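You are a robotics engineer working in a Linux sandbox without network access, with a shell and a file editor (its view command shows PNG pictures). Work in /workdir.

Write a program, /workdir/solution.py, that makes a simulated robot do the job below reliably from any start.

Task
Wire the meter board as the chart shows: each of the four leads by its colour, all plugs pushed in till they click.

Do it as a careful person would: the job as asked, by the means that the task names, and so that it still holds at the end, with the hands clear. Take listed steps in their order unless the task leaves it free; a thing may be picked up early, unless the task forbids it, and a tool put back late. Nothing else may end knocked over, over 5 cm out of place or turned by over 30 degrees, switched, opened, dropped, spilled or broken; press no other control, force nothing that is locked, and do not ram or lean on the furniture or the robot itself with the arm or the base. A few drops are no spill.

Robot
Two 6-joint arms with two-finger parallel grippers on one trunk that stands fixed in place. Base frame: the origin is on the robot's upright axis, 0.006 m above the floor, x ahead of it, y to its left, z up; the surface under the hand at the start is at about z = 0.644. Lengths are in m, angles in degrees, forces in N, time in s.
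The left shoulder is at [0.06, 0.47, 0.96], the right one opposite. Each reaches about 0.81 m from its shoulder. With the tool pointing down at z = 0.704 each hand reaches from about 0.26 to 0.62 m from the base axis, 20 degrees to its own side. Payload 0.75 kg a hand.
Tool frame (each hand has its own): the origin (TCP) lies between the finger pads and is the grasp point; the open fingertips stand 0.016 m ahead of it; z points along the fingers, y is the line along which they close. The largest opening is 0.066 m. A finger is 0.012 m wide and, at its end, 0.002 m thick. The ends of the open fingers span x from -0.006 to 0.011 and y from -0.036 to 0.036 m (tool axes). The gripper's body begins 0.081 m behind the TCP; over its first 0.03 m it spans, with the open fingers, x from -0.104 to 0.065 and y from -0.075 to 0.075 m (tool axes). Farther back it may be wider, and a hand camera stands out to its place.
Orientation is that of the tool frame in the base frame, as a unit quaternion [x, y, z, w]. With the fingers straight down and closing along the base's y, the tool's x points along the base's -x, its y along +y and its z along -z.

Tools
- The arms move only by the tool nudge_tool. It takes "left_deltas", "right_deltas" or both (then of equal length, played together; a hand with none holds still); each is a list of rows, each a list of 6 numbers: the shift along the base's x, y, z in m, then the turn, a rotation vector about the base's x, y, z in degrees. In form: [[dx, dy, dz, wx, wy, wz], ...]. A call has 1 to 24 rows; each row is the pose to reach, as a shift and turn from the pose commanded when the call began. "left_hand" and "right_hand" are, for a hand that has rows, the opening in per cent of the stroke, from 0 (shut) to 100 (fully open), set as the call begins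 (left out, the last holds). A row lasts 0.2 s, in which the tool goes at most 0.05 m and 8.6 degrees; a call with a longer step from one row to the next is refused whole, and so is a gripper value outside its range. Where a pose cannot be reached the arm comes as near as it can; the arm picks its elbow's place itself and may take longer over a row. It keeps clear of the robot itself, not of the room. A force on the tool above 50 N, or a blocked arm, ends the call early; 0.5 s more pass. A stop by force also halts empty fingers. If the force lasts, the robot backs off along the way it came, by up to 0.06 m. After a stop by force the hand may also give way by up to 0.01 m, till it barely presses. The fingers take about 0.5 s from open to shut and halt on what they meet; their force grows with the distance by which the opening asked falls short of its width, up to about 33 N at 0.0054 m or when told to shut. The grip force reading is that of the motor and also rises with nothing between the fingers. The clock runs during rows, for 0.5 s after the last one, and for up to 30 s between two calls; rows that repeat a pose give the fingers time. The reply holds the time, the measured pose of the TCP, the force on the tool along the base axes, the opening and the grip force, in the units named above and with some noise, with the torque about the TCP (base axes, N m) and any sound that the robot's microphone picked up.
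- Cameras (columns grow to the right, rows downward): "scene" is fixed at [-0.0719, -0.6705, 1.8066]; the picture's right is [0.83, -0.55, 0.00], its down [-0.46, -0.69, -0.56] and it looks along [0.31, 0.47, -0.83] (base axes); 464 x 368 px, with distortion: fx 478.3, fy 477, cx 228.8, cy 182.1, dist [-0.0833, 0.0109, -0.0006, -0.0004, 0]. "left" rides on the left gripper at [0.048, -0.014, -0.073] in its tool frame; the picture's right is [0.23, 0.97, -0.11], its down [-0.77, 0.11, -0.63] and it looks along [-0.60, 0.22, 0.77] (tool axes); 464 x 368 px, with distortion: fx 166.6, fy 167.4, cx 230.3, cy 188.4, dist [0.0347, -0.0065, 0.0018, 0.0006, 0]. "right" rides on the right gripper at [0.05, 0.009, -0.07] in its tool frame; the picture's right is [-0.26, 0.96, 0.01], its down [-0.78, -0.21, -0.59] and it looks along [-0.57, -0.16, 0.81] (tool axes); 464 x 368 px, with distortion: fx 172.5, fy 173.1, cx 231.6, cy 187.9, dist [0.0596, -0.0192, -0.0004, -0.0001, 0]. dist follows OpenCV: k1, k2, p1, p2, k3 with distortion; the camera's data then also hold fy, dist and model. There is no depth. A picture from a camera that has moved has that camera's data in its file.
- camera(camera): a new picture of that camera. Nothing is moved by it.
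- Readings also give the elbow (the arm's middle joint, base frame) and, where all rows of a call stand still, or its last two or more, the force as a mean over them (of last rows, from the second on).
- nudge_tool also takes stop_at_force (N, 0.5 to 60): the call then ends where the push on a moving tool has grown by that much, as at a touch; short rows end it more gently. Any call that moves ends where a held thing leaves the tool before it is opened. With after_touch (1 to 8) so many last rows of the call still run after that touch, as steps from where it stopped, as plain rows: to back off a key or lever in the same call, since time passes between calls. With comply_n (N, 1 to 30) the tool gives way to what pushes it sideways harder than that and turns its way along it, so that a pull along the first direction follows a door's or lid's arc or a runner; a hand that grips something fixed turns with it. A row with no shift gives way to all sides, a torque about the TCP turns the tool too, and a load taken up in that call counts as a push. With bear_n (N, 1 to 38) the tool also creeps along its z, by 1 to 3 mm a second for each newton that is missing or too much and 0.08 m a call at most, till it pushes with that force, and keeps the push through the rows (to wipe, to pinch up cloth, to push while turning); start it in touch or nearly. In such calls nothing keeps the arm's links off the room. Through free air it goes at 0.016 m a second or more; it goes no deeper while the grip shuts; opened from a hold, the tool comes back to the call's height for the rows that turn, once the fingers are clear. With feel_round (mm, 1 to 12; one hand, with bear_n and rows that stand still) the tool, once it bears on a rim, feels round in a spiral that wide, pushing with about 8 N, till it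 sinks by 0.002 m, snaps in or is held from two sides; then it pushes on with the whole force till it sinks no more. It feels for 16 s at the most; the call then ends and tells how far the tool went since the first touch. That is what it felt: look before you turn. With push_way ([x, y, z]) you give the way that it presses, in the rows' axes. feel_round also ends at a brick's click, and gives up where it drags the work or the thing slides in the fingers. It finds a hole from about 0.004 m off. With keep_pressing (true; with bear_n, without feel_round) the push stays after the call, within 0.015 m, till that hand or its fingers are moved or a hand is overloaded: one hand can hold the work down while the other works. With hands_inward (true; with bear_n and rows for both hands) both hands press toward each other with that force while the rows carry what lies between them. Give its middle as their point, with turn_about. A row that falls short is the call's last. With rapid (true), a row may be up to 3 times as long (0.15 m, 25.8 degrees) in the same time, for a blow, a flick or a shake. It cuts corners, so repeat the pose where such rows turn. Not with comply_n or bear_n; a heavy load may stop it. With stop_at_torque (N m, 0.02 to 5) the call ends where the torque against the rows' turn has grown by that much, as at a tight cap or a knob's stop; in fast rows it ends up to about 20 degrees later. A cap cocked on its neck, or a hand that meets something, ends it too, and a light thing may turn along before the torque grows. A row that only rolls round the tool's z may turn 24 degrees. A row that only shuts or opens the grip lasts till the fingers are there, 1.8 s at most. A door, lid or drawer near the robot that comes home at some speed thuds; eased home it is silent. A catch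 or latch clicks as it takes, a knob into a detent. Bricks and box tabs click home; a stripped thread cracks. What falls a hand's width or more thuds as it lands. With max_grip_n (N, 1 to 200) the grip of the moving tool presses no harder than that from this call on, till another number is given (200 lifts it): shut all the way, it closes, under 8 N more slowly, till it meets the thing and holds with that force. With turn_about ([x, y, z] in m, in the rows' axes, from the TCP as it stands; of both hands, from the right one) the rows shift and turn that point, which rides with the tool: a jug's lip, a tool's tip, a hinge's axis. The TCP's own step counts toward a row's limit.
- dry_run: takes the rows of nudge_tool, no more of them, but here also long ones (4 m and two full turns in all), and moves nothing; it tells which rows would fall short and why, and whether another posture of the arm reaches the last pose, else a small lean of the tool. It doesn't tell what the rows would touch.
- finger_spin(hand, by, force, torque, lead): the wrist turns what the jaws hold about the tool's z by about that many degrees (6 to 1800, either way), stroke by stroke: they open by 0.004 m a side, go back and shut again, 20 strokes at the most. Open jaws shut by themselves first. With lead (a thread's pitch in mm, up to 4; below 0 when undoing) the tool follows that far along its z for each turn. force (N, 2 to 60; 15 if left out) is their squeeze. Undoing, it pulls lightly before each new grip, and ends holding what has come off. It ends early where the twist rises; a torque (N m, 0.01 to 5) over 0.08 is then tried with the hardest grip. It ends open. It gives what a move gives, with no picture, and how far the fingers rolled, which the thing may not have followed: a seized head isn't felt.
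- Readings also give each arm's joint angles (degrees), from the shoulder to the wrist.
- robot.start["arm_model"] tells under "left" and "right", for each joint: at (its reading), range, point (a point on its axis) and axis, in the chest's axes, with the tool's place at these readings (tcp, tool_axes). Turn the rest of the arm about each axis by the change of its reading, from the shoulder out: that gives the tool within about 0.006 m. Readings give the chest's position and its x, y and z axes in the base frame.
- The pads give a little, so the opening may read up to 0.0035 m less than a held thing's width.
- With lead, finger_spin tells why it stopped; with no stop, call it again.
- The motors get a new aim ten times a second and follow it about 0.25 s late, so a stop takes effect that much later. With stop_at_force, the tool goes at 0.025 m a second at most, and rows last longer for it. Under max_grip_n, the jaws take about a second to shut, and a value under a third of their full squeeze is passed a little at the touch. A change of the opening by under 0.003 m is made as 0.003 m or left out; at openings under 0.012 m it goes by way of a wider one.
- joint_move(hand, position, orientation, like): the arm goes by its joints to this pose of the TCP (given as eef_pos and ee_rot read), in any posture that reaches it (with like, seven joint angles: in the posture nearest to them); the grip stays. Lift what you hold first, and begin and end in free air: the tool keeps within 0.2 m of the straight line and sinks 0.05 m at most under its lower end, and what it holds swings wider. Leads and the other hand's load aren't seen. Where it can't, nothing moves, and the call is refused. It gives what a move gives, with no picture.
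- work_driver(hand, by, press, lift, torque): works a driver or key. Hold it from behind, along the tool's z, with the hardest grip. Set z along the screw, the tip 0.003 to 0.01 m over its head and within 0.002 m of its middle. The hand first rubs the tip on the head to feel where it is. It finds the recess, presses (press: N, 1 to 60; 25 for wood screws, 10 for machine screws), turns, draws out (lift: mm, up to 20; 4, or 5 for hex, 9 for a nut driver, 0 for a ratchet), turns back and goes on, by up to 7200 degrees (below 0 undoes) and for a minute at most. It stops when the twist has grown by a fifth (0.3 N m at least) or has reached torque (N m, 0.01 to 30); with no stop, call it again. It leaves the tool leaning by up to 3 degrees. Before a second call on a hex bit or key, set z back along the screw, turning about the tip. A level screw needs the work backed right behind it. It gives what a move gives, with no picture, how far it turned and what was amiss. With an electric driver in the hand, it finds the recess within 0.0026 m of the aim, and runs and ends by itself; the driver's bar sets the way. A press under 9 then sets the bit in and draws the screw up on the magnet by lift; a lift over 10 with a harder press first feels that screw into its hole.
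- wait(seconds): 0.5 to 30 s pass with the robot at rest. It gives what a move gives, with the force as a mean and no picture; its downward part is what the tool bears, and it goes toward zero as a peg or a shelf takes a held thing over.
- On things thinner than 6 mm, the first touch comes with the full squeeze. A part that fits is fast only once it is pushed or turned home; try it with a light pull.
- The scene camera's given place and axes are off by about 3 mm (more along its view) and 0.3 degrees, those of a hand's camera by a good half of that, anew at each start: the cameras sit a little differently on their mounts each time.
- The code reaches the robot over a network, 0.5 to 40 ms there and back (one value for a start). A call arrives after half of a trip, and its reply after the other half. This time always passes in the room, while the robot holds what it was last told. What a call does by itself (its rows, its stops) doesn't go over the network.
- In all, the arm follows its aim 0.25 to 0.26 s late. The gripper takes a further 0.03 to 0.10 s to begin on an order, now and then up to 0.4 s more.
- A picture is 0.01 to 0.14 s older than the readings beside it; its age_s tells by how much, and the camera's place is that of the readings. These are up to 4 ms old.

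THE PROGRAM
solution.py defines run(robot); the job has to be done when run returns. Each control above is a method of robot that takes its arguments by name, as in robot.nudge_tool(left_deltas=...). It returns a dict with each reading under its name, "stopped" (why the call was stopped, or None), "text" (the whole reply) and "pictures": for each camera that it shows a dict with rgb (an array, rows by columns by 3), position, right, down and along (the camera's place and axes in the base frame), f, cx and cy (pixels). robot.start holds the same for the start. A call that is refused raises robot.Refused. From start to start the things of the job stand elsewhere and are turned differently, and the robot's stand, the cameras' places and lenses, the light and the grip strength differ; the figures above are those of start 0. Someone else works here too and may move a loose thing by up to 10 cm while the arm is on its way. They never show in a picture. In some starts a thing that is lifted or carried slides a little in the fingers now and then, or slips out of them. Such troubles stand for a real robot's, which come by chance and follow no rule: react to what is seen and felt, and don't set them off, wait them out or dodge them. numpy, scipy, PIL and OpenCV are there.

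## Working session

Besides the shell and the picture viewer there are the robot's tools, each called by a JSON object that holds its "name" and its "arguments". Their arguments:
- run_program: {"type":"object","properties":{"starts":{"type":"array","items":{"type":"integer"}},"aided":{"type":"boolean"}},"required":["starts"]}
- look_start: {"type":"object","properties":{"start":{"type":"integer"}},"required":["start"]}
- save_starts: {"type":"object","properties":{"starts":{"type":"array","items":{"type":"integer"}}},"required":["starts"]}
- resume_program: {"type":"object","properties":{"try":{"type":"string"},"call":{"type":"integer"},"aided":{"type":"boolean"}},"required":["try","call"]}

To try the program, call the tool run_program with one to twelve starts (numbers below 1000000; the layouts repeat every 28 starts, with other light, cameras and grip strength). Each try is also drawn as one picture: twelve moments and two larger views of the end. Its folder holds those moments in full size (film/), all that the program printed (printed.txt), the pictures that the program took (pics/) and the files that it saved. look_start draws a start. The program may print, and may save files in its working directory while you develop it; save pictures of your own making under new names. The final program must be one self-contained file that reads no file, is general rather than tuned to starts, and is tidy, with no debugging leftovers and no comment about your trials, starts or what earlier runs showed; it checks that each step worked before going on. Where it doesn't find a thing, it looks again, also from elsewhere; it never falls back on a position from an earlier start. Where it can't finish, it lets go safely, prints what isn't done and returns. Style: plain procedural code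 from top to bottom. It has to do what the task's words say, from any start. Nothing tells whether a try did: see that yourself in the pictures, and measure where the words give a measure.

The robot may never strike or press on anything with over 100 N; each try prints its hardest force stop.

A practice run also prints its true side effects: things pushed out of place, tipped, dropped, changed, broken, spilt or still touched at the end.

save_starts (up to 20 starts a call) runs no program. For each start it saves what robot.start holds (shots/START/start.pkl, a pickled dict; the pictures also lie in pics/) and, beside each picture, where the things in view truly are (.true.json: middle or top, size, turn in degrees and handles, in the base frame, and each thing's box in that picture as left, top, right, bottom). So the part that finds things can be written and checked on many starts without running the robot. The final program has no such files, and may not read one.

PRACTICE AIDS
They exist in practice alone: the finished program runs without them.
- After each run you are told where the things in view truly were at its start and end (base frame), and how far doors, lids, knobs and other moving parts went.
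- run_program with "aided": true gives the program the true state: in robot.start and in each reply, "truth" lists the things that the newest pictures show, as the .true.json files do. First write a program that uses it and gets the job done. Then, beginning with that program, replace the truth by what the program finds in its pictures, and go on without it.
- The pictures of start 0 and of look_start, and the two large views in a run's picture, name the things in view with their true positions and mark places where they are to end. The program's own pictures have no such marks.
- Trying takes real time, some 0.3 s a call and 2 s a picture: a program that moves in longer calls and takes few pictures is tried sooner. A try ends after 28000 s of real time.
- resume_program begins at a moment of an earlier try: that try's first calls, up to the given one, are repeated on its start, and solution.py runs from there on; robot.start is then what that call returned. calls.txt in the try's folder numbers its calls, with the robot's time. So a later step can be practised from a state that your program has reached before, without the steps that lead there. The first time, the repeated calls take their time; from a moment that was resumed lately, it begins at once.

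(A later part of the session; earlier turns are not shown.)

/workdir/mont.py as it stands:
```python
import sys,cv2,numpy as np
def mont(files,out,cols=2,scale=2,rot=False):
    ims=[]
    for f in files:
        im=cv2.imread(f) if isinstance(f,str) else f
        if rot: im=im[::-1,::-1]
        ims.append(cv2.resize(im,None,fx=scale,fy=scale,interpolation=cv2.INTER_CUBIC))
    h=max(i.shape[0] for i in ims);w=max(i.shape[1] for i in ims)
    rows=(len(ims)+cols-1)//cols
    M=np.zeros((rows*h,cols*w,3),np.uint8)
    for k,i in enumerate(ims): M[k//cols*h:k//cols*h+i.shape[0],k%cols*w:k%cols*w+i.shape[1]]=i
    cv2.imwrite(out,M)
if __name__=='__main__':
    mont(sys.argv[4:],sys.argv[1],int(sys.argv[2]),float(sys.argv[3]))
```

View /workdir/v/a.png

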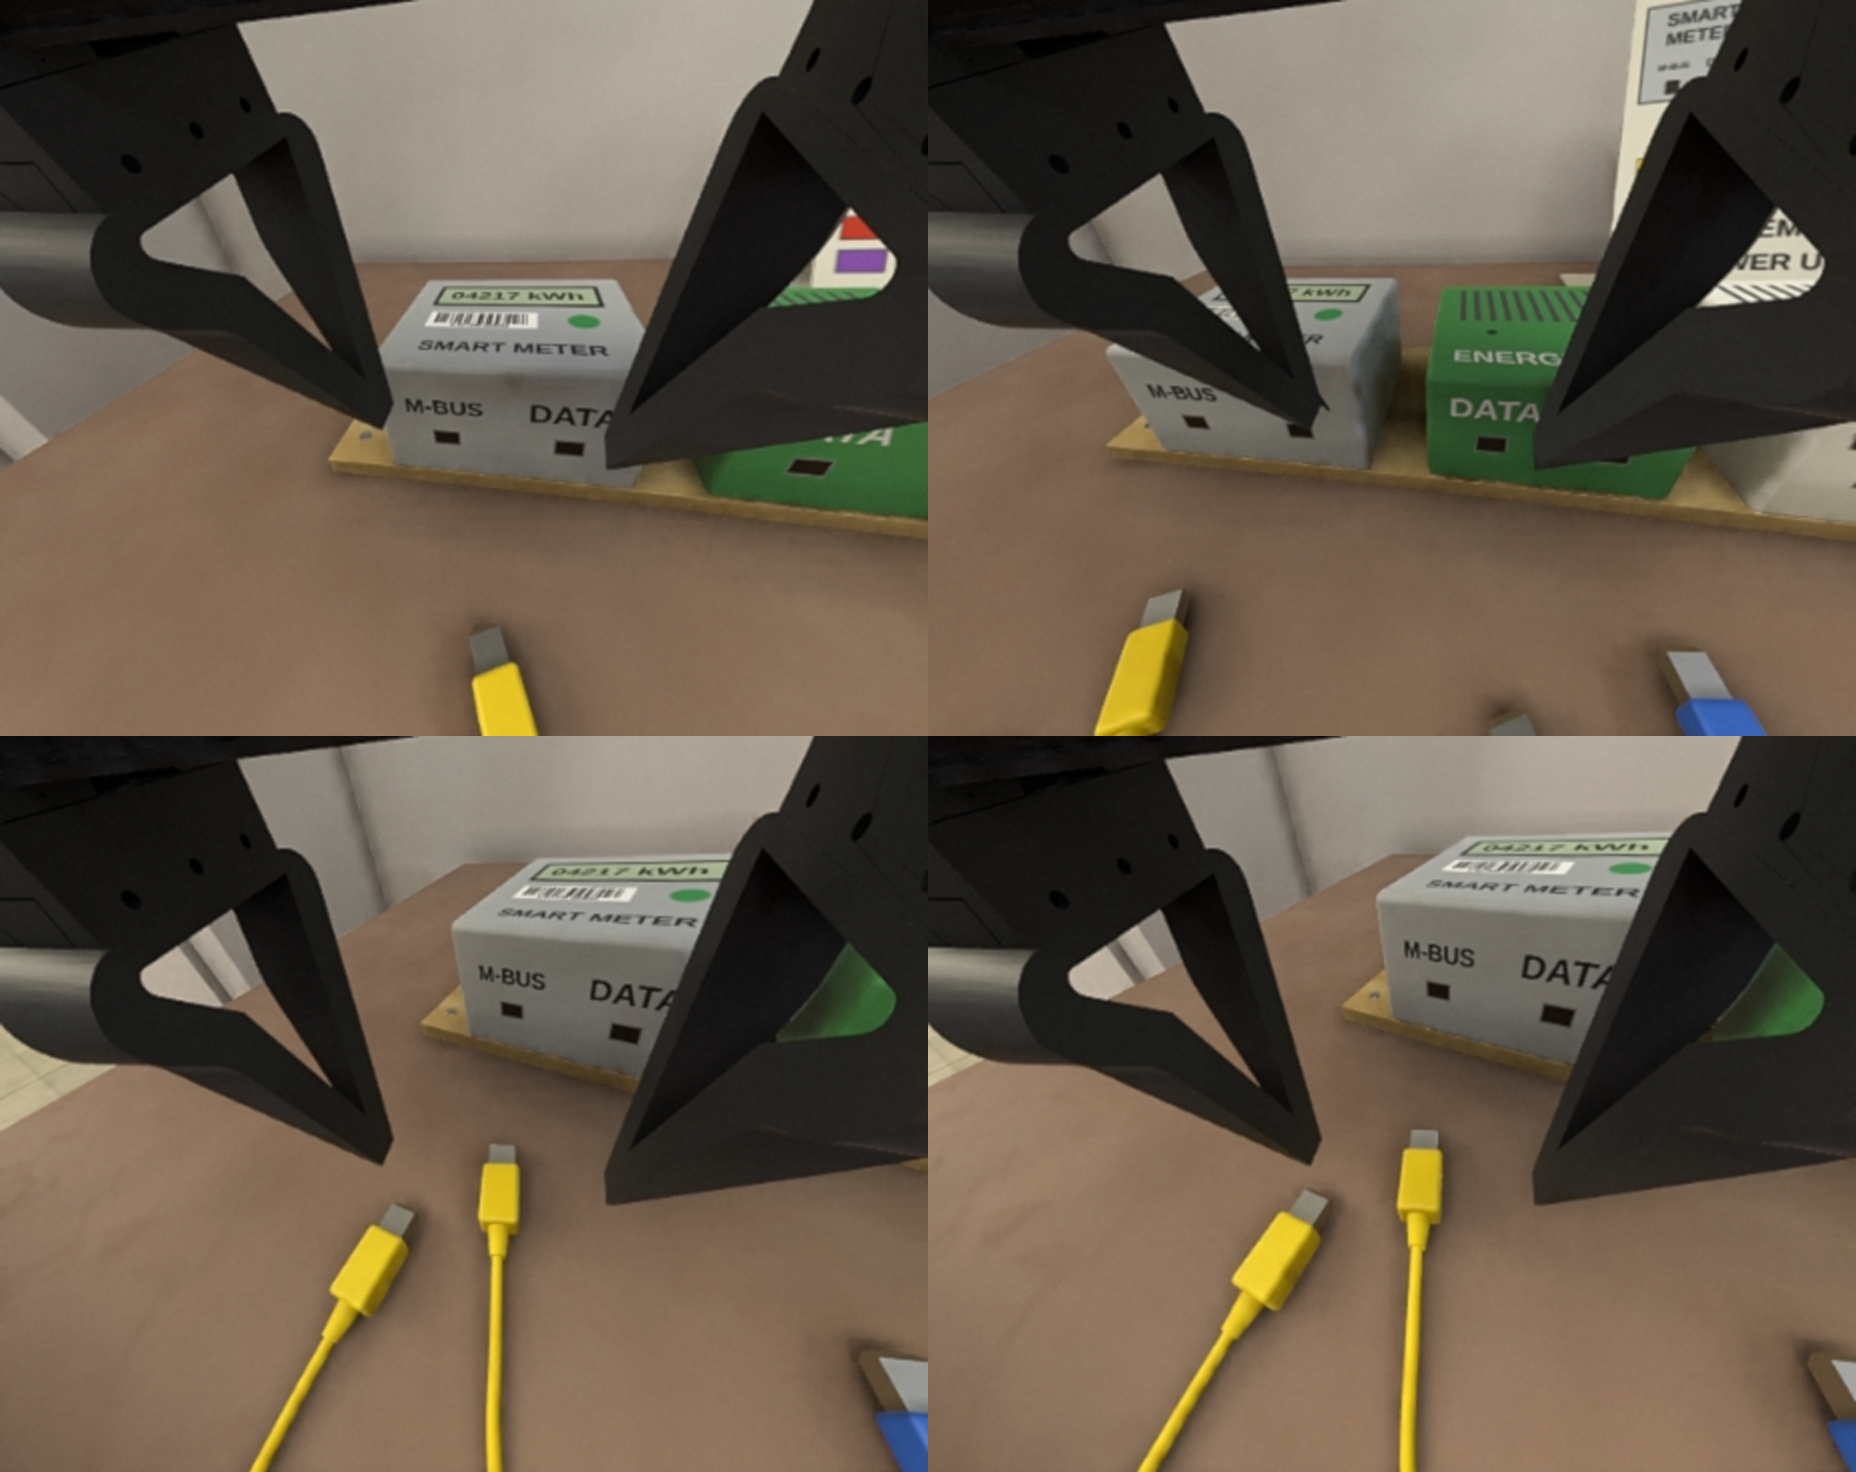

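View /workdir/v/b.png

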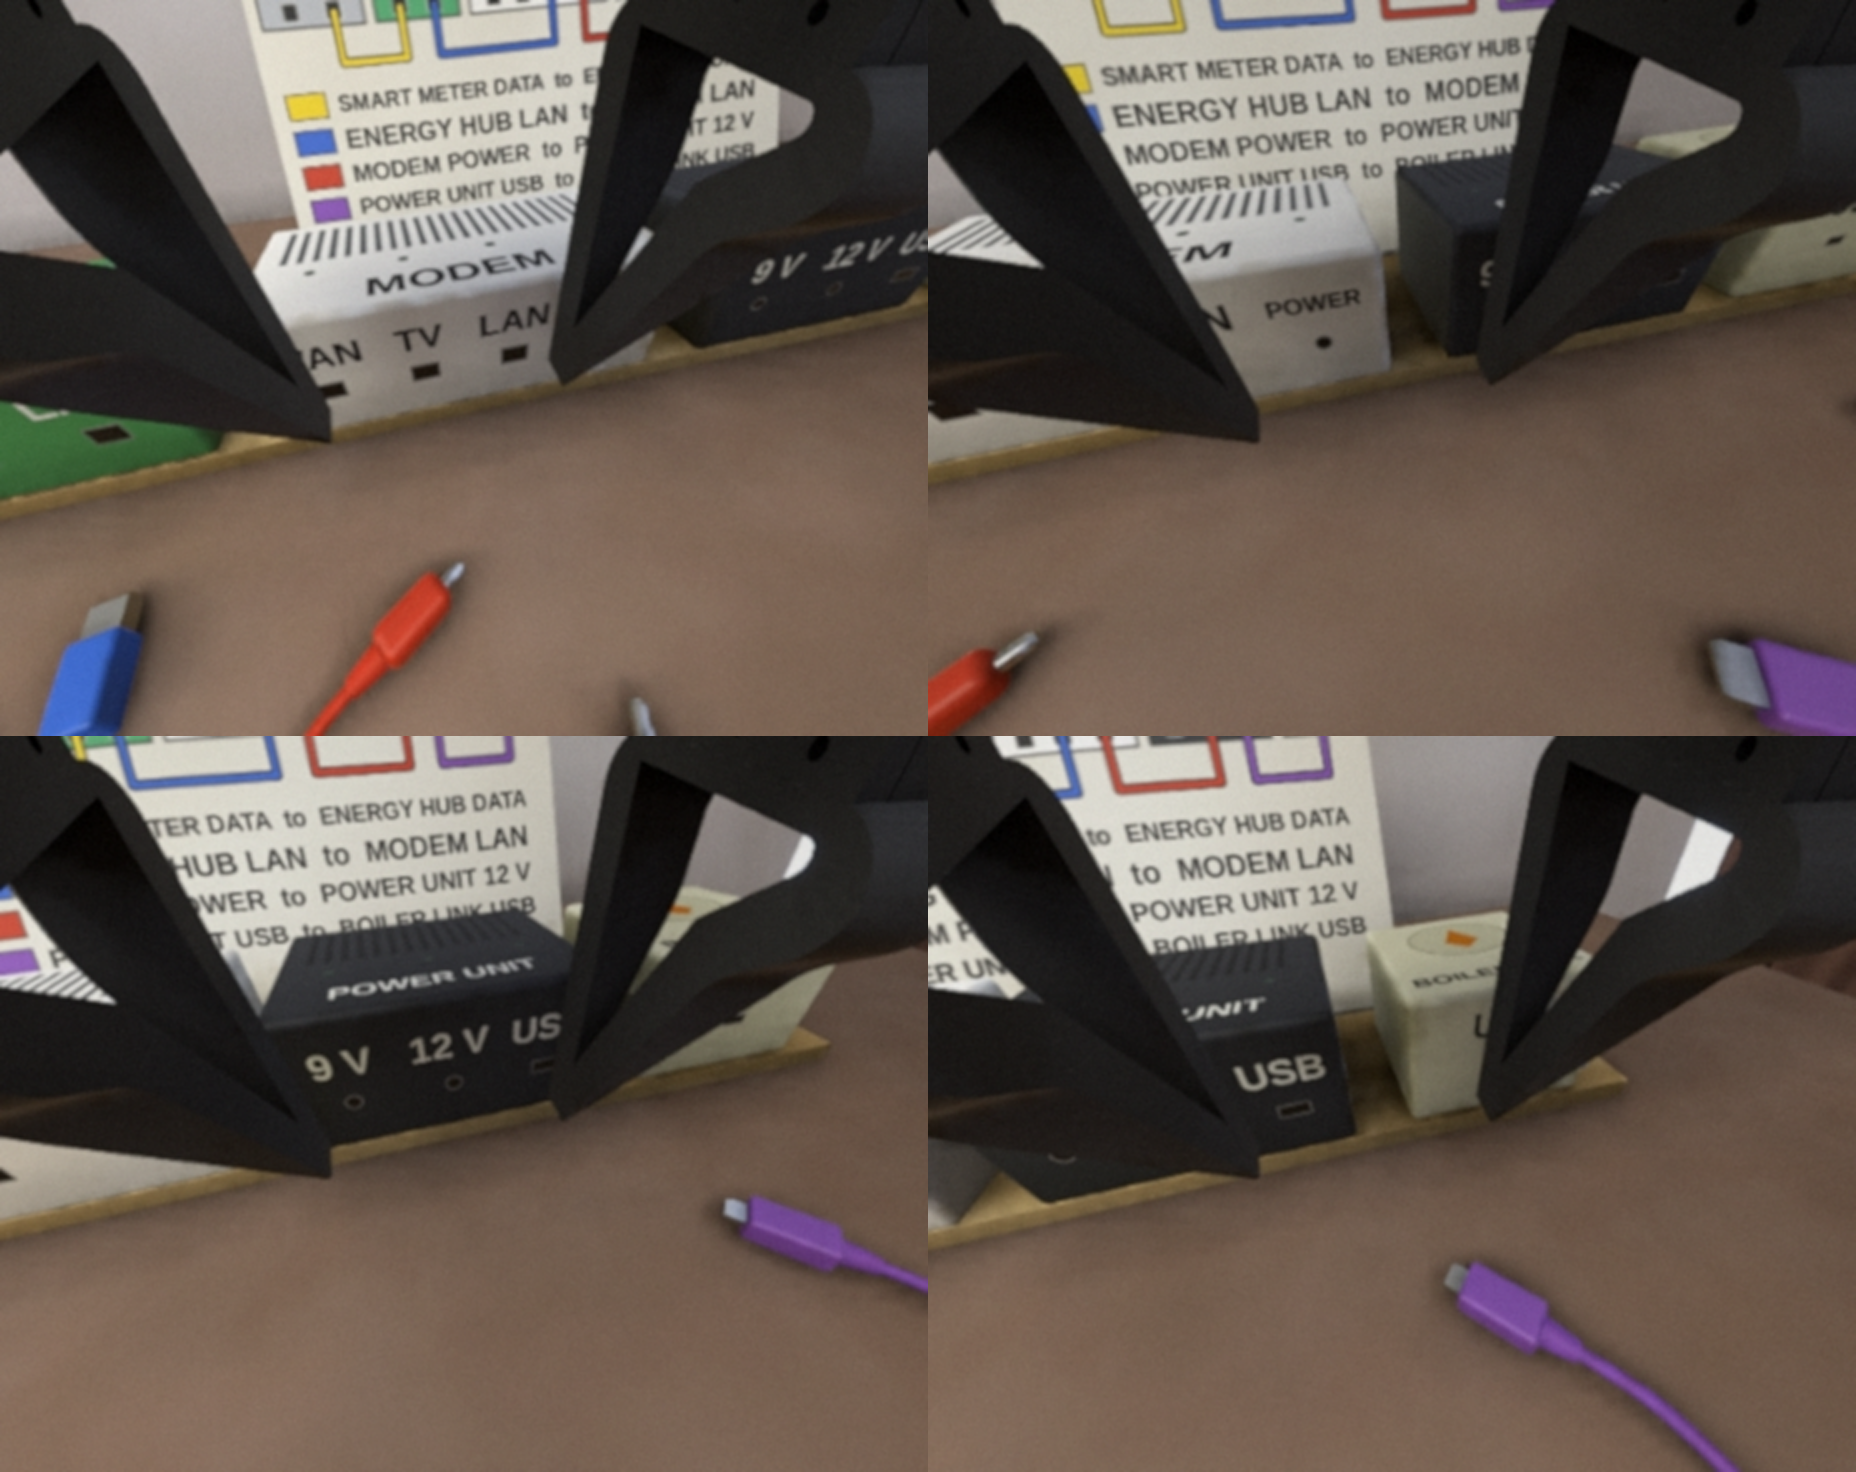

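```bash
cd /workdir; cat > kin.py <<'E'
import numpy as np
from scipy.spatial.transform import Rotation as Rot
JO=[0,1,3,4,5,6]
def arm_from(start,h):
    m=start['arm_model'][h]; c=np.array(start['chest position']); A=np.array(start['chest axes']).T
    ax=np.array(m['axis'])[JO]@A.T
    return dict(at=np.radians(m['at'])[JO],pt=np.array(m['point'])[JO]@A.T+c,ax=ax/np.linalg.norm(ax,axis=1)[:,None],tcp=A@m['tcp']+c,R=Rot.from_matrix(A@np.array(m['tool_axes']).T).as_matrix())
def fk(a,q):
    R=np.eye(3);t=np.zeros(3);P=[];X=[]
    for i in range(6):
        P.append(R@a['pt'][i]+t);X.append(R@a['ax'][i])
        Ri=Rot.from_rotvec(a['ax'][i]*(q[i]-a['at'][i])).as_matrix()
        t=R@(a['pt'][i]-Ri@a['pt'][i])+t;R=R@Ri
    p=R@a['tcp']+t
    J=np.vstack([np.cross(X,p-np.array(P)).T,np.array(X).T])
    return p,R@a['R'],J
def ik(a,p,R,q):
    q=np.array(q)
    for _ in range(30):
        p0,R0,J=fk(a,q); e=np.r_[p-p0,Rot.from_matrix(R@R0.T).as_rotvec()]
        if np.abs(e).max()<1e-7: break
        d=np.linalg.solve(J.T@J+1e-6*np.eye(6),J.T@e); q=q+d*min(1,0.4/np.abs(d).max())
    return q
E
python3 - <<'E'
import pickle,numpy as np
from kin import *
np.set_printoptions(precision=2,suppress=True,linewidth=200)
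S=pickle.load(open('shots/0/start.pkl','rb'))
L=pickle.load(open('runs/004_start0/log.pkl','rb'))
for e in L:
    if e[0]!='go': continue
    _,h,p,q,r=e;a=arm_from(S,h)
    qj=np.radians(r[h+'_joint angles'])[JO]
    qm=ik(a,np.array(r[h+'_eef_pos']),Rot.from_quat(r[h+'_ee_rot']).as_matrix(),qj)
    qc=ik(a,np.array(p),Rot.from_quat(q).as_matrix(),qj)
    J=fk(a,qm)[2]; tau=J.T@np.r_[r[h+'_ft_force'],r[h+'_ft_torque']]
    print(h[0],np.degrees(qc),np.degrees(qm-qc),tau, np.round(np.abs(np.degrees(qm-qj)).max(),2))
E
```

```text
l [ 36.31  29.08 102.57   0.04  48.39  36.24] [ 0.11 -1.59  0.01  0.07  0.69 -0.05] [ 0.32 -1.39 -1.19  0.22 -0.16  0.06] 0.09
l [ 33.02  37.5  107.13 -20.17  24.06  50.62] [-0.2  -1.88  0.74  1.46  0.15 -1.69] [ 0.38 -1.45 -1.35  0.04 -0.34  0.05] 0.11
l [ 43.39  45.01  90.2  -17.93  35.14  57.19] [-0.51 -1.75  2.05  0.15 -1.05 -0.72] [-0.78  0.19  2.3  -0.08  1.25 -0.06] 0.07
l [ 51.14  56.84  64.75 -15.23  49.91  60.06] [-0.23 -1.41  2.12 -0.19 -1.21 -0.25] [-0.18  0.63  2.62  0.09  1.69 -0.07] 0.1
l [ 35.26  39.7  103.07   0.07  37.25  58.16] [ 0.21  0.57  1.08 -0.74 -0.33  0.29] [ 0.21  0.74 -2.03 -0.02 -1.27 -0.05] 0.05
l [ 35.26  44.28 101.93   0.07  33.81  58.15] [ 0.08 -2.21  2.52 -0.62 -0.79  0.33] [ 0.33  0.05  1.87  0.01  1.23 -0.04] 0.15
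l [ 32.45  40.45 117.36  62.48   6.66 -78.92] [-0.56  0.51  0.58  2.07  1.65 -3.18] [ 0.14  1.39 -1.47  0.06 -0.22 -0.03] 0.05
l [ 40.91  35.19 112.58 -25.75  22.89  63.85] [-0.4   0.38  1.75 -0.14 -1.06 -0.44] [-0.06  1.94  0.73  0.14 -0.13  0.06] 0.12
l [ 40.81  35.27 112.4  -25.61  22.96  63.61] [-0.21  0.35  1.63 -0.44 -0.82  0.11] [-0.39  1.9   1.27  0.05  0.22 -0.  ] 0.15
l [ 40.72  35.34 112.21 -25.47  23.04  63.37] [-0.16  0.21  1.52 -0.49 -0.9   0.18] [-0.13  2.06  1.56  0.08  0.28 -0.03] 0.06
l [ 40.62  35.42 112.03 -25.33  23.11  63.13] [-0.07  0.13  1.71 -0.62 -0.97  0.42] [-0.45  2.17  1.7   0.08  0.34  0.  ] 0.06
l [ 40.52  35.5  111.84 -25.2   23.19  62.89] [ 0.06  0.07  1.65 -0.52 -0.85  0.31] [-0.26  2.03  1.63  0.06  0.35 -0.03] 0.09
l [ 40.42  35.58 111.65 -25.06  23.26  62.66] [ 0.11 -0.03  1.75 -0.36 -0.97 -0.01] [ 0.16  1.93  1.65  0.12  0.27 -0.04] 0.15
l [ 40.33  35.66 111.47 -24.93  23.34  62.42] [ 0.03 -0.07  1.74 -0.27 -0.93 -0.17] [ 0.    1.75  1.61  0.08  0.35 -0.05] 0.45
l [ 40.42  35.58 111.65 -25.06  23.26  62.66] [-0.07  0.01  1.55 -0.14 -0.86 -0.41] [0.04 1.86 1.48 0.14 0.21 0.02] 0.35
l [ 40.52  35.5  111.84 -25.2   23.19  62.89] [-0.16  0.08  1.37 -0.   -0.78 -0.64] [-0.14  1.7   0.71  0.08 -0.04  0.01] 0.35
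l [ 40.62  35.42 112.03 -25.33  23.11  63.13] [-0.22  0.2   1.09  0.02 -0.54 -0.64] [ 0.1   1.38 -0.18  0.07 -0.39  0.04] 0.31
l [ 40.72  35.34 112.21 -25.47  23.04  63.37] [-0.33  0.24  1.02 -0.08 -0.67 -0.42] [-0.11  0.4  -1.93 -0.11 -1.    0.03] 0.16
l [ 40.81  35.27 112.4  -25.61  22.96  63.61] [-0.26  0.3   0.92 -0.19 -0.51 -0.27] [-0.13  0.86 -1.45 -0.07 -0.8   0.04] 0.07
l [ 40.91  35.19 112.58 -25.75  22.89  63.85] [-0.22  0.34  0.96 -0.14 -0.41 -0.28] [-0.09  1.03 -1.44 -0.08 -0.76  0.03] 0.13
l [ 41.01  35.11 112.76 -25.89  22.82  64.09] [-0.25  0.46  0.76 -0.05 -0.37 -0.52] [-0.1   0.35 -1.99 -0.09 -0.94  0.06] 0.23
l [ 41.11  35.04 112.95 -26.02  22.75  64.33] [-0.2   0.42  0.83 -0.23 -0.27 -0.2 ] [ 0.07  0.83 -1.91 -0.11 -0.95  0.01] 0.07
l [ 41.    34.97 113.1  -26.09  22.64  64.3 ] [-0.06  0.35  0.93 -0.29 -0.28 -0.12] [ 0.52  0.65 -1.86 -0.01 -0.92  0.02] 0.08
l [ 40.88  34.9  113.26 -26.15  22.53  64.26] [-0.02  0.41  0.98 -0.28 -0.48 -0.17] [ 0.21  0.88 -1.79 -0.02 -0.9   0.05] 0.11
l [ 40.77  34.84 113.42 -26.22  22.42  64.22] [ 0.09  0.47  0.79 -0.2  -0.33 -0.04] [ 0.15  1.08 -1.95 -0.07 -0.98  0.03] 0.09
l [ 40.65  34.77 113.58 -26.28  22.31  64.19] [ 0.09  0.32  1.09 -0.37 -0.46  0.13] [ 0.46  0.86 -1.91 -0.   -1.    0.05] 0.12
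l [ 40.54  34.71 113.74 -26.35  22.2   64.15] [ 0.18  0.36  1.   -0.34 -0.39  0.18] [ 0.26  0.79 -1.82  0.02 -0.91  0.09] 0.14
l [ 40.42  34.64 113.89 -26.41  22.09  64.12] [ 0.22  0.46  1.08 -0.65 -0.46  0.3 ] [ 0.02  0.68 -2.07 -0.1  -0.93  0.04] 0.22
l [ 40.54  34.71 113.74 -26.35  22.2   64.15] [ 0.1   0.37  1.24 -0.7  -0.56  0.25] [ 0.37  1.19 -0.89 -0.03 -0.64 -0.03] 0.2
l [ 40.65  34.77 113.58 -26.28  22.31  64.19] [-0.01  0.31  1.39 -0.77 -0.67  0.21] [ 0.21  0.65 -1.37 -0.08 -0.76 -0.02] 0.2
l [ 40.77  34.84 113.42 -26.22  22.42  64.22] [-0.13  0.24  1.55 -0.83 -0.78  0.18] [-0.1   0.98 -0.2  -0.09 -0.31 -0.06] 0.25
l [ 40.88  34.9  113.26 -26.15  22.53  64.26] [-0.19  0.17  1.73 -0.83 -0.96  0.37] [-0.26  2.    1.35 -0.01  0.19 -0.08] 0.33
l [ 41.    34.97 113.1  -26.09  22.64  64.3 ] [-0.25  0.03  1.87 -0.79 -0.99  0.16] [-0.38  1.95  1.46 -0.02  0.3  -0.07] 0.17
l [ 41.11  35.04 112.95 -26.02  22.75  64.33] [-0.16 -0.02  1.73 -0.73 -0.95  0.18] [ 0.05  1.68  1.55  0.05  0.28 -0.08] 0.25
l [ 41.22  35.1  112.79 -25.96  22.86  64.36] [-0.27 -0.09  1.86 -0.76 -1.03  0.11] [-0.1   1.96  1.55  0.07  0.26 -0.05] 0.22
l [ 41.34  35.17 112.63 -25.9   22.97  64.4 ] [-0.25 -0.16  1.68 -0.33 -0.92 -0.41] [-0.07  1.88  1.24  0.04  0.11 -0.05] 0.31
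l [ 41.34  35.01 112.65 -25.76  23.09  64.25] [-0.19  0.02  1.51 -0.52 -0.77  0.16] [-0.3   2.04  1.82  0.03  0.42 -0.06] 0.11
l [ 41.34  34.85 112.68 -25.62  23.21  64.1 ] [-0.18  0.19  1.42 -0.46 -0.69  0.11] [-0.79  2.2   1.46  0.02  0.3   0.04] 0.11
l [ 41.34  34.69 112.7  -25.49  23.33  63.95] [-0.18  0.33  1.48 -0.66 -0.89  0.21] [ 0.03  2.06  0.92  0.05 -0.09 -0.04] 0.24
l [ 41.34  34.52 112.73 -25.35  23.45  63.81] [-0.19  0.34  1.37 -0.11 -0.59 -0.33] [-0.12  2.73  1.69  0.09  0.22 -0.04] 0.13
l [ 41.34  34.36 112.75 -25.22  23.58  63.66] [-0.2   0.31  1.35 -0.22 -0.68 -0.13] [-0.34  2.11  0.82 -0.02 -0.06 -0.04] 0.1
l [ 41.34  34.2  112.78 -25.09  23.7   63.52] [-0.12  0.42  1.32 -0.71 -0.7   0.4 ] [ 0.08  2.17  0.68  0.07 -0.24 -0.02] 0.31
l [ 41.34  34.36 112.75 -25.22  23.58  63.66] [-0.16  0.21  1.4  -0.44 -0.68  0.11] [ 0.09  1.67 -0.19  0.05 -0.52  0.02] 0.17
l [ 41.34  34.52 112.73 -25.35  23.45  63.81] [-0.17  0.05  1.41 -0.28 -0.57 -0.19] [-0.3   0.69 -0.71  0.05 -0.46  0.12] 0.14
l [ 41.34  34.69 112.7  -25.49  23.33  63.95] [-0.18 -0.13  1.47 -0.45 -0.51  0.05] [ 0.27  0.77 -0.44  0.08 -0.25  0.05] 0.3
l [ 41.34  34.85 112.68 -25.62  23.21  64.1 ] [-0.13 -0.25  1.42 -0.41 -0.23  0.02] [0.23 1.31 0.42 0.12 0.07 0.04] 0.13
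l [ 41.34  35.01 112.65 -25.76  23.09  64.25] [-0.14 -0.4   1.38 -0.08 -0.16 -0.31] [-0.72  0.58  0.21 -0.06  0.33  0.03] 0.16
l [ 41.34  35.17 112.63 -25.9   22.97  64.4 ] [-0.12 -0.63  1.49 -0.25 -0.36 -0.13] [-0.38  0.83  0.26 -0.    0.21  0.03] 0.13
l [ 41.34  35.33 112.6  -26.04  22.84  64.55] [-0.09 -0.77  1.46 -0.07 -0.2  -0.29] [-0.24  0.46  0.66  0.05  0.47  0.04] 0.14
l [ 41.34  35.49 112.57 -26.18  22.72  64.7 ] [-0.16 -0.94  1.58 -0.29 -0.47 -0.13] [-0.27  0.   -0.06 -0.05  0.22  0.  ] 0.15
l [ 22.45   0.76 122.68   0.02  56.6   22.4 ] [ 0.13  0.23  0.15  0.32  0.25 -0.04] [ 0.02  1.3   0.98 -0.03 -0.21  0.01] 0.06
r [ 52.84  54.53  69.64 -16.12  47.8   62.82] [-0.2  -1.11  2.13 -0.27 -0.82 -0.06] [-0.67  0.46  2.6   0.1   1.79  0.05] 0.13
r [ 45.15  43.15  94.31 -19.42  33.39  60.52] [ 0.09  1.31  0.93 -0.41 -0.83  0.61] [ 0.61  0.56 -2.26  0.09 -1.45  0.11] 0.07
r [ 34.65  35.74 111.24 -22.85  22.21  55.  ] [ 0.13  1.2   0.37  0.17 -0.42  0.14] [-0.    0.93 -1.75 -0.02 -0.94  0.07] 0.27
r [ 23.75  31.91 120.55 -23.68  15.01  45.93] [-0.01  1.06  0.52  0.18 -0.54 -0.29] [ 0.43  0.93 -1.35 -0.08 -0.67 -0.06] 0.15
r [ 39.56  38.32 115.61  -0.05  26.1  -18.45] [-0.63 -1.22  1.39  1.55 -0.29 -1.67] [-0.19  0.14  2.28 -0.09  1.08 -0.01] 0.11
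r [ 48.97  37.64 123.68 -64.26  19.35 122.32] [ 0.2  -0.56  0.78 -2.63 -0.09  2.6 ] [ 0.35 -0.55 -1.51 -0.12 -0.6   0.04] 0.21
r [ 18.83  36.69 120.25  -0.06  23.09 -24.16] [-0.6  -0.73  1.08  2.6  -0.04 -2.95] [ 0.21  0.33  1.89 -0.02  0.81 -0.04] 0.13
r [ 28.17  36.12 129.22 -80.06  16.52 133.08] [ 0.21 -0.53  0.46 -1.33  0.22  1.18] [ 0.   -0.53 -1.59 -0.12 -0.31  0.06] 0.41
r [53.91 50.68 85.13  0.05 44.19 69.82] [ 0.2  -1.08  1.83 -1.34 -0.7   1.5 ] [-0.1   0.55  2.8  -0.06  1.6  -0.04] 0.19
r [ 53.92  44.54 103.72   0.12  11.78  -0.25] [-0.26  1.36  0.52  3.35 -0.23 -3.56] [-0.07  0.91 -1.69 -0.03 -0.76 -0.03] 0.71
```

```bash
cd /workdir; cat > cv.py <<'E'
import numpy as np,cv2,json,glob,pickle
from scipy.spatial.transform import Rotation as Rot
def load(f):
    d=json.load(open(f[:-4]+'.json')); d['rgb']=cv2.imread(f)[:,:,::-1].copy(); return d
def camR(c): return np.array([c['right'],c['down'],c['along']]).T
def proj(c,P):
    X=(np.asarray(P,float)-c['position'])@camR(c)
    x=X[...,0]/X[...,2];y=X[...,1]/X[...,2];k1,k2,p1,p2,k3=c['dist'];r=x*x+y*y;g=1+r*(k1+r*(k2+r*k3))
    return np.stack([c['f']*(x*g+2*p1*x*y+p2*(r+2*x*x))+c['cx'],c['fy']*(y*g+p1*(r+2*y*y)+2*p2*x*y)+c['cy']],-1)
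E
python3 - <<'E'
from cv import *
from mont import mont
T=json.load(open('shots/0/pics/000_scene.true.json'))['things']
ims=[]
for n in ['000_left','002_left','013_left','016_left','000_right','078_right','080_right','083_right','085_right','088_right','090_right','091_scene']:
    c=load(f'runs/004_start0/pics/{n}.png'); im=c['rgb'][:,:,::-1].copy()
    for t in T:
        if 'plug' in t['name']:
            a=np.radians(t['yaw']+90);u=np.array([np.cos(a),np.sin(a),0]);v=np.array([-u[1],u[0],0]);w,h,l=t['size']
            P=np.array([t['centre']+u*l/2*i+v*w/2*j for i,j in[(1,1),(1,-1),(-1,-1),(-1,1)]])
            X=(P-c['position'])@camR(c)
            if (X[:,2]/np.linalg.norm(X,axis=1)).min()<0.5: continue
            cv2.polylines(im,[np.int32(proj(c,P)*16)],True,(0,255,0),1,cv2.LINE_AA,4)
    ims.append(im)
mont(ims,'v/a.png',4,1,rot=True)
E
```

```text
(no output)
```

View /workdir/v/a.png

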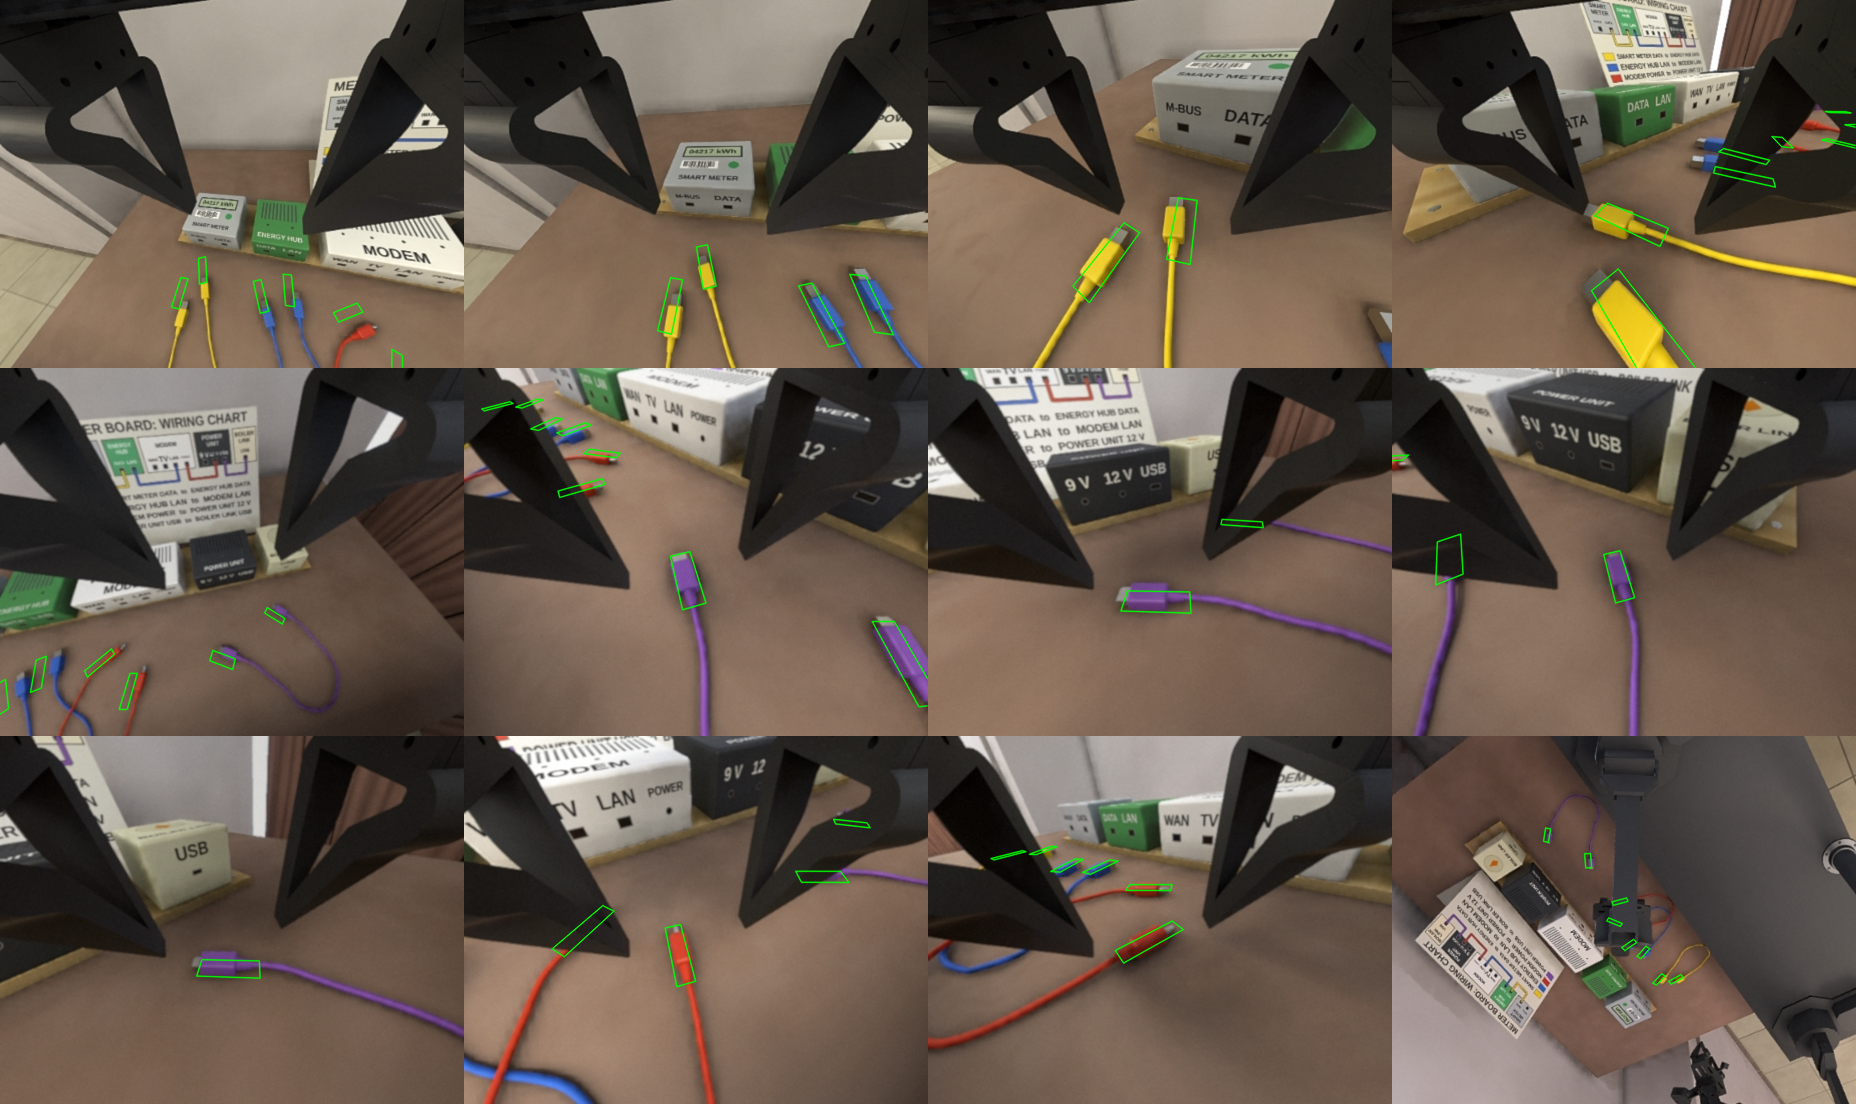

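```bash
cd /workdir; cat > exp_base.py <<'E'
import pickle
LOG=[]
def tool_rot(yaw,pitch,roll=0):
    return (Rot.from_euler('z',yaw,degrees=True)*Rot.from_euler('x',roll,degrees=True)*Rot.from_euler('y',-pitch,degrees=True)*Rot.from_quat([0,1,0,0])).as_matrix()
cmd={}
def setup(robot):
    global RB,ARM
    RB=robot;ARM={h:arm_from(robot.start,h) for h in ('left','right')}
    for h in ARM: cmd[h]=[np.array(robot.start[h+'_eef_pos']),Rot.from_quat(robot.start[h+'_ee_rot']).as_matrix()]
    LOG.append(('start',robot.start))
def path(h,poses,tag='',**kw):
    rows=[list(map(float,np.r_[p-cmd[h][0],Rot.from_matrix(R@cmd[h][1].T).as_rotvec(degrees=True)])) for p,R in poses]
    r=RB.nudge_tool(**{h+'_deltas':rows},**kw)
    cmd[h]=[np.array(poses[-1][0]),poses[-1][1]]
    LOG.append(('go',h,cmd[h][0],cmd[h][1],r,tag))
    if r['stopped']: print(r['stopped'])
    return r
def line(h,p,R):
    dp=np.array(p)-cmd[h][0]; dr=Rot.from_matrix(R@cmd[h][1].T).as_rotvec()
    n=int(max(1,np.ceil(np.linalg.norm(dp)/0.03),np.ceil(np.linalg.norm(dr)/0.13)))
    return [(cmd[h][0]+dp*(i+1)/n,Rot.from_rotvec(dr*(i+1)/n).as_matrix()@cmd[h][1]) for i in range(n)]
def go(h,p,R,tag='',**kw): return path(h,line(h,p,R),tag,**kw)
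def pic(c):
    r=RB.camera(camera=c); LOG.append(('pic',c,r)); return r
E
cat kin.py exp_base.py > solution.py; cat >> solution.py <<'E'
def run(robot):
    setup(robot)
    z=min(t['foot_top_z'][0] for t in robot.start['truth'] if 'plug' in t['name'])
    rng=np.random.default_rng(1)
    for h,s in(('left',1),('right',-1)): go(h,[0.33,s*0.42,z+0.27],tool_rot(0,0))
    pic('scene')
    for h,s in(('left',1),('right',-1)):
        for i in range(36):
            y=s*(0.35-0.45*abs(1-i/18)); hz=rng.uniform(0.12,0.22) if i%3 else rng.uniform(0.06,0.1)
            x=rng.uniform(0.3,0.42) if hz<0.11 else rng.uniform(0.3,0.48)
            go(h,[x,y,z+hz],tool_rot(rng.uniform(-35,35)-y*60,rng.uniform(-12,15),rng.uniform(-15,15)),'cal')
            go(h,*cmd[h],'hold');pic(h)
        go(h,[0.45,s*0.15,z+0.08],tool_rot(0,10))
        for k in range(4): r=go(h,*cmd[h],'creep')
        if h=='left':
            q=ik(ARM[h],*cmd[h],np.radians(r[h+'_joint angles'])[JO])
            for j in range(6):
                st=[0.1,0.3,0.25,0.2,0.2,0.2][j]
                for d in [1]*9+[-1]*18+[1]*9:
                    q[j]+=np.radians(d*st); go(h,*fk(ARM[h],q)[:2],'ramp%d'%j)
        else:
            for i in range(16):
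                p=np.array([0.43,-0.15,z+0.09])+rng.uniform(-0.02,0.02,3);R=tool_rot(rng.uniform(-5,5),10)
                r=go(h,p,R,'pre')
                q=ik(ARM[h],p,R,np.radians(r[h+'_joint angles'])[JO])
                A=np.radians([0.6,3.0,2.0,1.0,1.0,1.0]);n=12
                path(h,[fk(ARM[h],q+A*(-1)**k*(1-k/n))[:2] for k in range(n+1)],'dith')
        go(h,[0.33,s*0.42,z+0.27],tool_rot(0,0))
    pickle.dump(LOG,open('log.pkl','wb'))
E
```

```text
(no output)
```

{"name": "run_program", "arguments": {"starts": [0,1,8], "aided": true}}

```text
start 0: the program crashed; ended at 350 s after 448 calls; force stops 0; side effects: none; picture: runs/005_start0/film.png
truly, at the start (base frame, m): yellow patch lead middle [0.288, 0.21, 0.647]; yellow network plug middle [0.357, 0.258, 0.651], turned -87.0 degrees; yellow network plug middle [0.402, 0.228, 0.651], turned -67.0 degrees; blue patch lead middle [0.309, 0.04, 0.647]; blue network plug middle [0.385, 0.108, 0.651], turned -67.0 degrees; blue network plug middle [0.405, 0.06, 0.651], turned -83.0 degrees; red patch lead middle [0.29, -0.009, 0.649]; red power plug middle [0.395, -0.033, 0.65], turned -150.0 degrees; red power plug middle [0.342, -0.083, 0.65], turned -106.0 degrees; purple patch lead middle [0.29, -0.354, 0.647]; purple usb plug middle [0.341, -0.238, 0.649], turned -32.0 degrees; purple small usb plug middle [0.386, -0.359, 0.65], turned -47.0 degrees; wiring chart middle [0.703, -0.194, 0.766], turned -94.0 degrees
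truly, at the end (base frame, m): yellow patch lead middle [0.288, 0.21, 0.647]; yellow network plug middle [0.357, 0.258, 0.651], turned -87.0 degrees; yellow network plug middle [0.402, 0.228, 0.651], turned -67.0 degrees; blue patch lead middle [0.309, 0.04, 0.647]; blue network plug middle [0.385, 0.108, 0.651], turned -67.0 degrees; blue network plug middle [0.405, 0.06, 0.651], turned -83.0 degrees; red patch lead middle [0.29, -0.009, 0.649]; red power plug middle [0.395, -0.033, 0.65], turned -150.0 degrees; red power plug middle [0.342, -0.083, 0.65], turned -106.0 degrees; purple patch lead middle [0.29, -0.354, 0.647]; purple usb plug middle [0.341, -0.238, 0.649], turned -32.0 degrees; purple small usb plug middle [0.386, -0.359, 0.65], turned -47.0 degrees; wiring chart middle [0.703, -0.194, 0.766], turned -94.0 degrees
Traceback (most recent call last):
  File "solution.py", line 74, in run
    path(h,[fk(ARM[h],q+A*(-1)**k*(1-k/n))[:2] for k in range(n+1)],'dith')
    ~~~~^^^^^^^^^^^^^^^^^^^^^^^^^^^^^^^^^^^^^^^^^^^^^^^^^^^^^^^^^^^^^^^^^^^
  File "solution.py", line 36, in path
    r=RB.nudge_tool(**{h+'_deltas':rows},**kw)
Refused: row 2 steps farther than a row can; nothing moved

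start 1: the program crashed; ended at 345 s after 448 calls; force stops 1, the hardest at 60 N; side effects: none; picture: runs/005_start1/film.png
truly, at the start (base frame, m): yellow patch lead middle [0.303, 0.205, 0.771]; yellow network plug middle [0.406, 0.276, 0.775], turned -82.0 degrees; yellow network plug middle [0.422, 0.174, 0.775], turned -61.0 degrees; blue patch lead middle [0.348, 0.148, 0.77]; blue network plug middle [0.465, 0.205, 0.775], turned -107.0 degrees; blue network plug middle [0.455, 0.098, 0.775], turned -89.0 degrees; red patch lead middle [0.294, -0.052, 0.77]; red power plug middle [0.398, 0.021, 0.774], turned -51.0 degrees; red power plug middle [0.405, -0.084, 0.774], turned -77.0 degrees; purple patch lead middle [0.338, -0.303, 0.77]; purple usb plug middle [0.478, -0.26, 0.773], turned -87.0 degrees; purple small usb plug middle [0.382, -0.436, 0.773], turned -143.0 degrees
truly, at the end (base frame, m): yellow patch lead middle [0.294, 0.216, 0.771]; yellow network plug middle [0.406, 0.276, 0.775], turned -82.0 degrees; yellow network plug middle [0.41, 0.173, 0.775], turned -70.0 degrees; blue patch lead middle [0.326, 0.163, 0.77]; blue network plug middle [0.445, 0.203, 0.775], turned -109.0 degrees; blue network plug middle [0.435, 0.101, 0.775], turned -101.0 degrees; red patch lead middle [0.294, -0.052, 0.77]; red power plug middle [0.398, 0.021, 0.774], turned -51.0 degrees; red power plug middle [0.405, -0.084, 0.774], turned -77.0 degrees; purple patch lead middle [0.338, -0.303, 0.77]; purple usb plug middle [0.478, -0.26, 0.773], turned -87.0 degrees; purple small usb plug middle [0.382, -0.436, 0.773], turned -143.0 degrees
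stopped in row 3 (left hand): the force on the tool passed its limit at 60 N (the readings are from after the stop); the commanded pose is now the measured one
Traceback (most recent call last):
  File "solution.py", line 74, in run
    path(h,[fk(ARM[h],q+A*(-1)**k*(1-k/n))[:2] for k in range(n+1)],'dith')
    ~~~~^^^^^^^^^^^^^^^^^^^^^^^^^^^^^^^^^^^^^^^^^^^^^^^^^^^^^^^^^^^^^^^^^^^
  File "solution.py", line 36, in path
    r=RB.nudge_tool(**{h+'_deltas':rows},**kw)
Refused: row 2 steps farther than a row can; nothing moved

start 8: the program crashed; ended at 352 s after 448 calls; force stops 1, the hardest at 61 N; side effects: none; picture: runs/005_start8/film.png
truly, at the start (base frame, m): yellow patch lead middle [0.352, 0.442, 0.849]; yellow network plug middle [0.454, 0.424, 0.853], turned -136.0 degrees; yellow network plug middle [0.44, 0.338, 0.853], turned -115.0 degrees; blue patch lead middle [0.332, 0.161, 0.849]; blue network plug middle [0.466, 0.147, 0.853], turned -115.0 degrees; blue network plug middle [0.41, 0.122, 0.853], turned -82.0 degrees; red patch lead middle [0.388, 0.006, 0.849]; red power plug middle [0.482, -0.061, 0.853], turned -143.0 degrees; red power plug middle [0.462, -0.074, 0.853], turned -119.0 degrees; purple patch lead middle [0.306, -0.225, 0.848]; purple usb plug middle [0.379, -0.129, 0.852], turned -42.0 degrees; purple small usb plug middle [0.402, -0.178, 0.851], turned -39.0 degrees
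truly, at the end (base frame, m): yellow patch lead middle [0.352, 0.442, 0.849]; yellow network plug middle [0.454, 0.424, 0.853], turned -136.0 degrees; yellow network plug middle [0.44, 0.338, 0.853], turned -115.0 degrees; blue patch lead middle [0.321, 0.228, 0.849]; blue network plug middle [0.442, 0.182, 0.853], turned -129.0 degrees; blue network plug middle [0.399, 0.18, 0.853], turned -95.0 degrees; red patch lead middle [0.388, 0.006, 0.849]; red power plug middle [0.482, -0.061, 0.853], turned -143.0 degrees; red power plug middle [0.462, -0.074, 0.853], turned -119.0 degrees; purple patch lead middle [0.307, -0.227, 0.848]; purple usb plug middle [0.379, -0.129, 0.852], turned -43.0 degrees; purple small usb plug middle [0.415, -0.192, 0.851], turned -47.0 degrees; food tin middle [0.569, -0.488, 0.911], turned 71.0 degrees; preserving jar middle [0.714, -0.443, 0.921], turned -148.0 degrees; drink can middle [0.829, -0.318, 0.907], turned -127.0 degrees
stopped in row 3 (left hand): the force on the tool passed its limit at 61 N (the readings are from after the stop); the commanded pose is now the measured one
Traceback (most recent call last):
  File "solution.py", line 74, in run
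    path(h,[fk(ARM[h],q+A*(-1)**k*(1-k/n))[:2] for k in range(n+1)],'dith')
    ~~~~^^^^^^^^^^^^^^^^^^^^^^^^^^^^^^^^^^^^^^^^^^^^^^^^^^^^^^^^^^^^^^^^^^^
  File "solution.py", line 36, in path
    r=RB.nudge_tool(**{h+'_deltas':rows},**kw)
Refused: row 2 steps farther than a row can; nothing moved
```

```bash
cd /workdir; head -5 runs/005_start1/calls.txt | cut -c1-250; grep -n -i -B2 "stop" runs/005_start1/calls.txt runs/005_start8/calls.txt | cut -c1-330; ls runs/005_start1 runs/005_start1/film; ls runs/005_start1/pics | wc -l
```

```text
1 2.3 s nudge_tool
2 4.8 s nudge_tool
3 4.8 s camera
4 9.2 s nudge_tool
5 9.9 s nudge_tool
runs/005_start1:
calls.txt
film
film.png
pics
printed.txt
solution.py

runs/005_start1/film:
00_0s.png
01_21s.png
02_45s.png
03_62s.png
04_85s.png
05_106s.png
06_131s.png
07_163s.png
08_201s.png
09_236s.png
10_291s.png
11_345s.png
152
```

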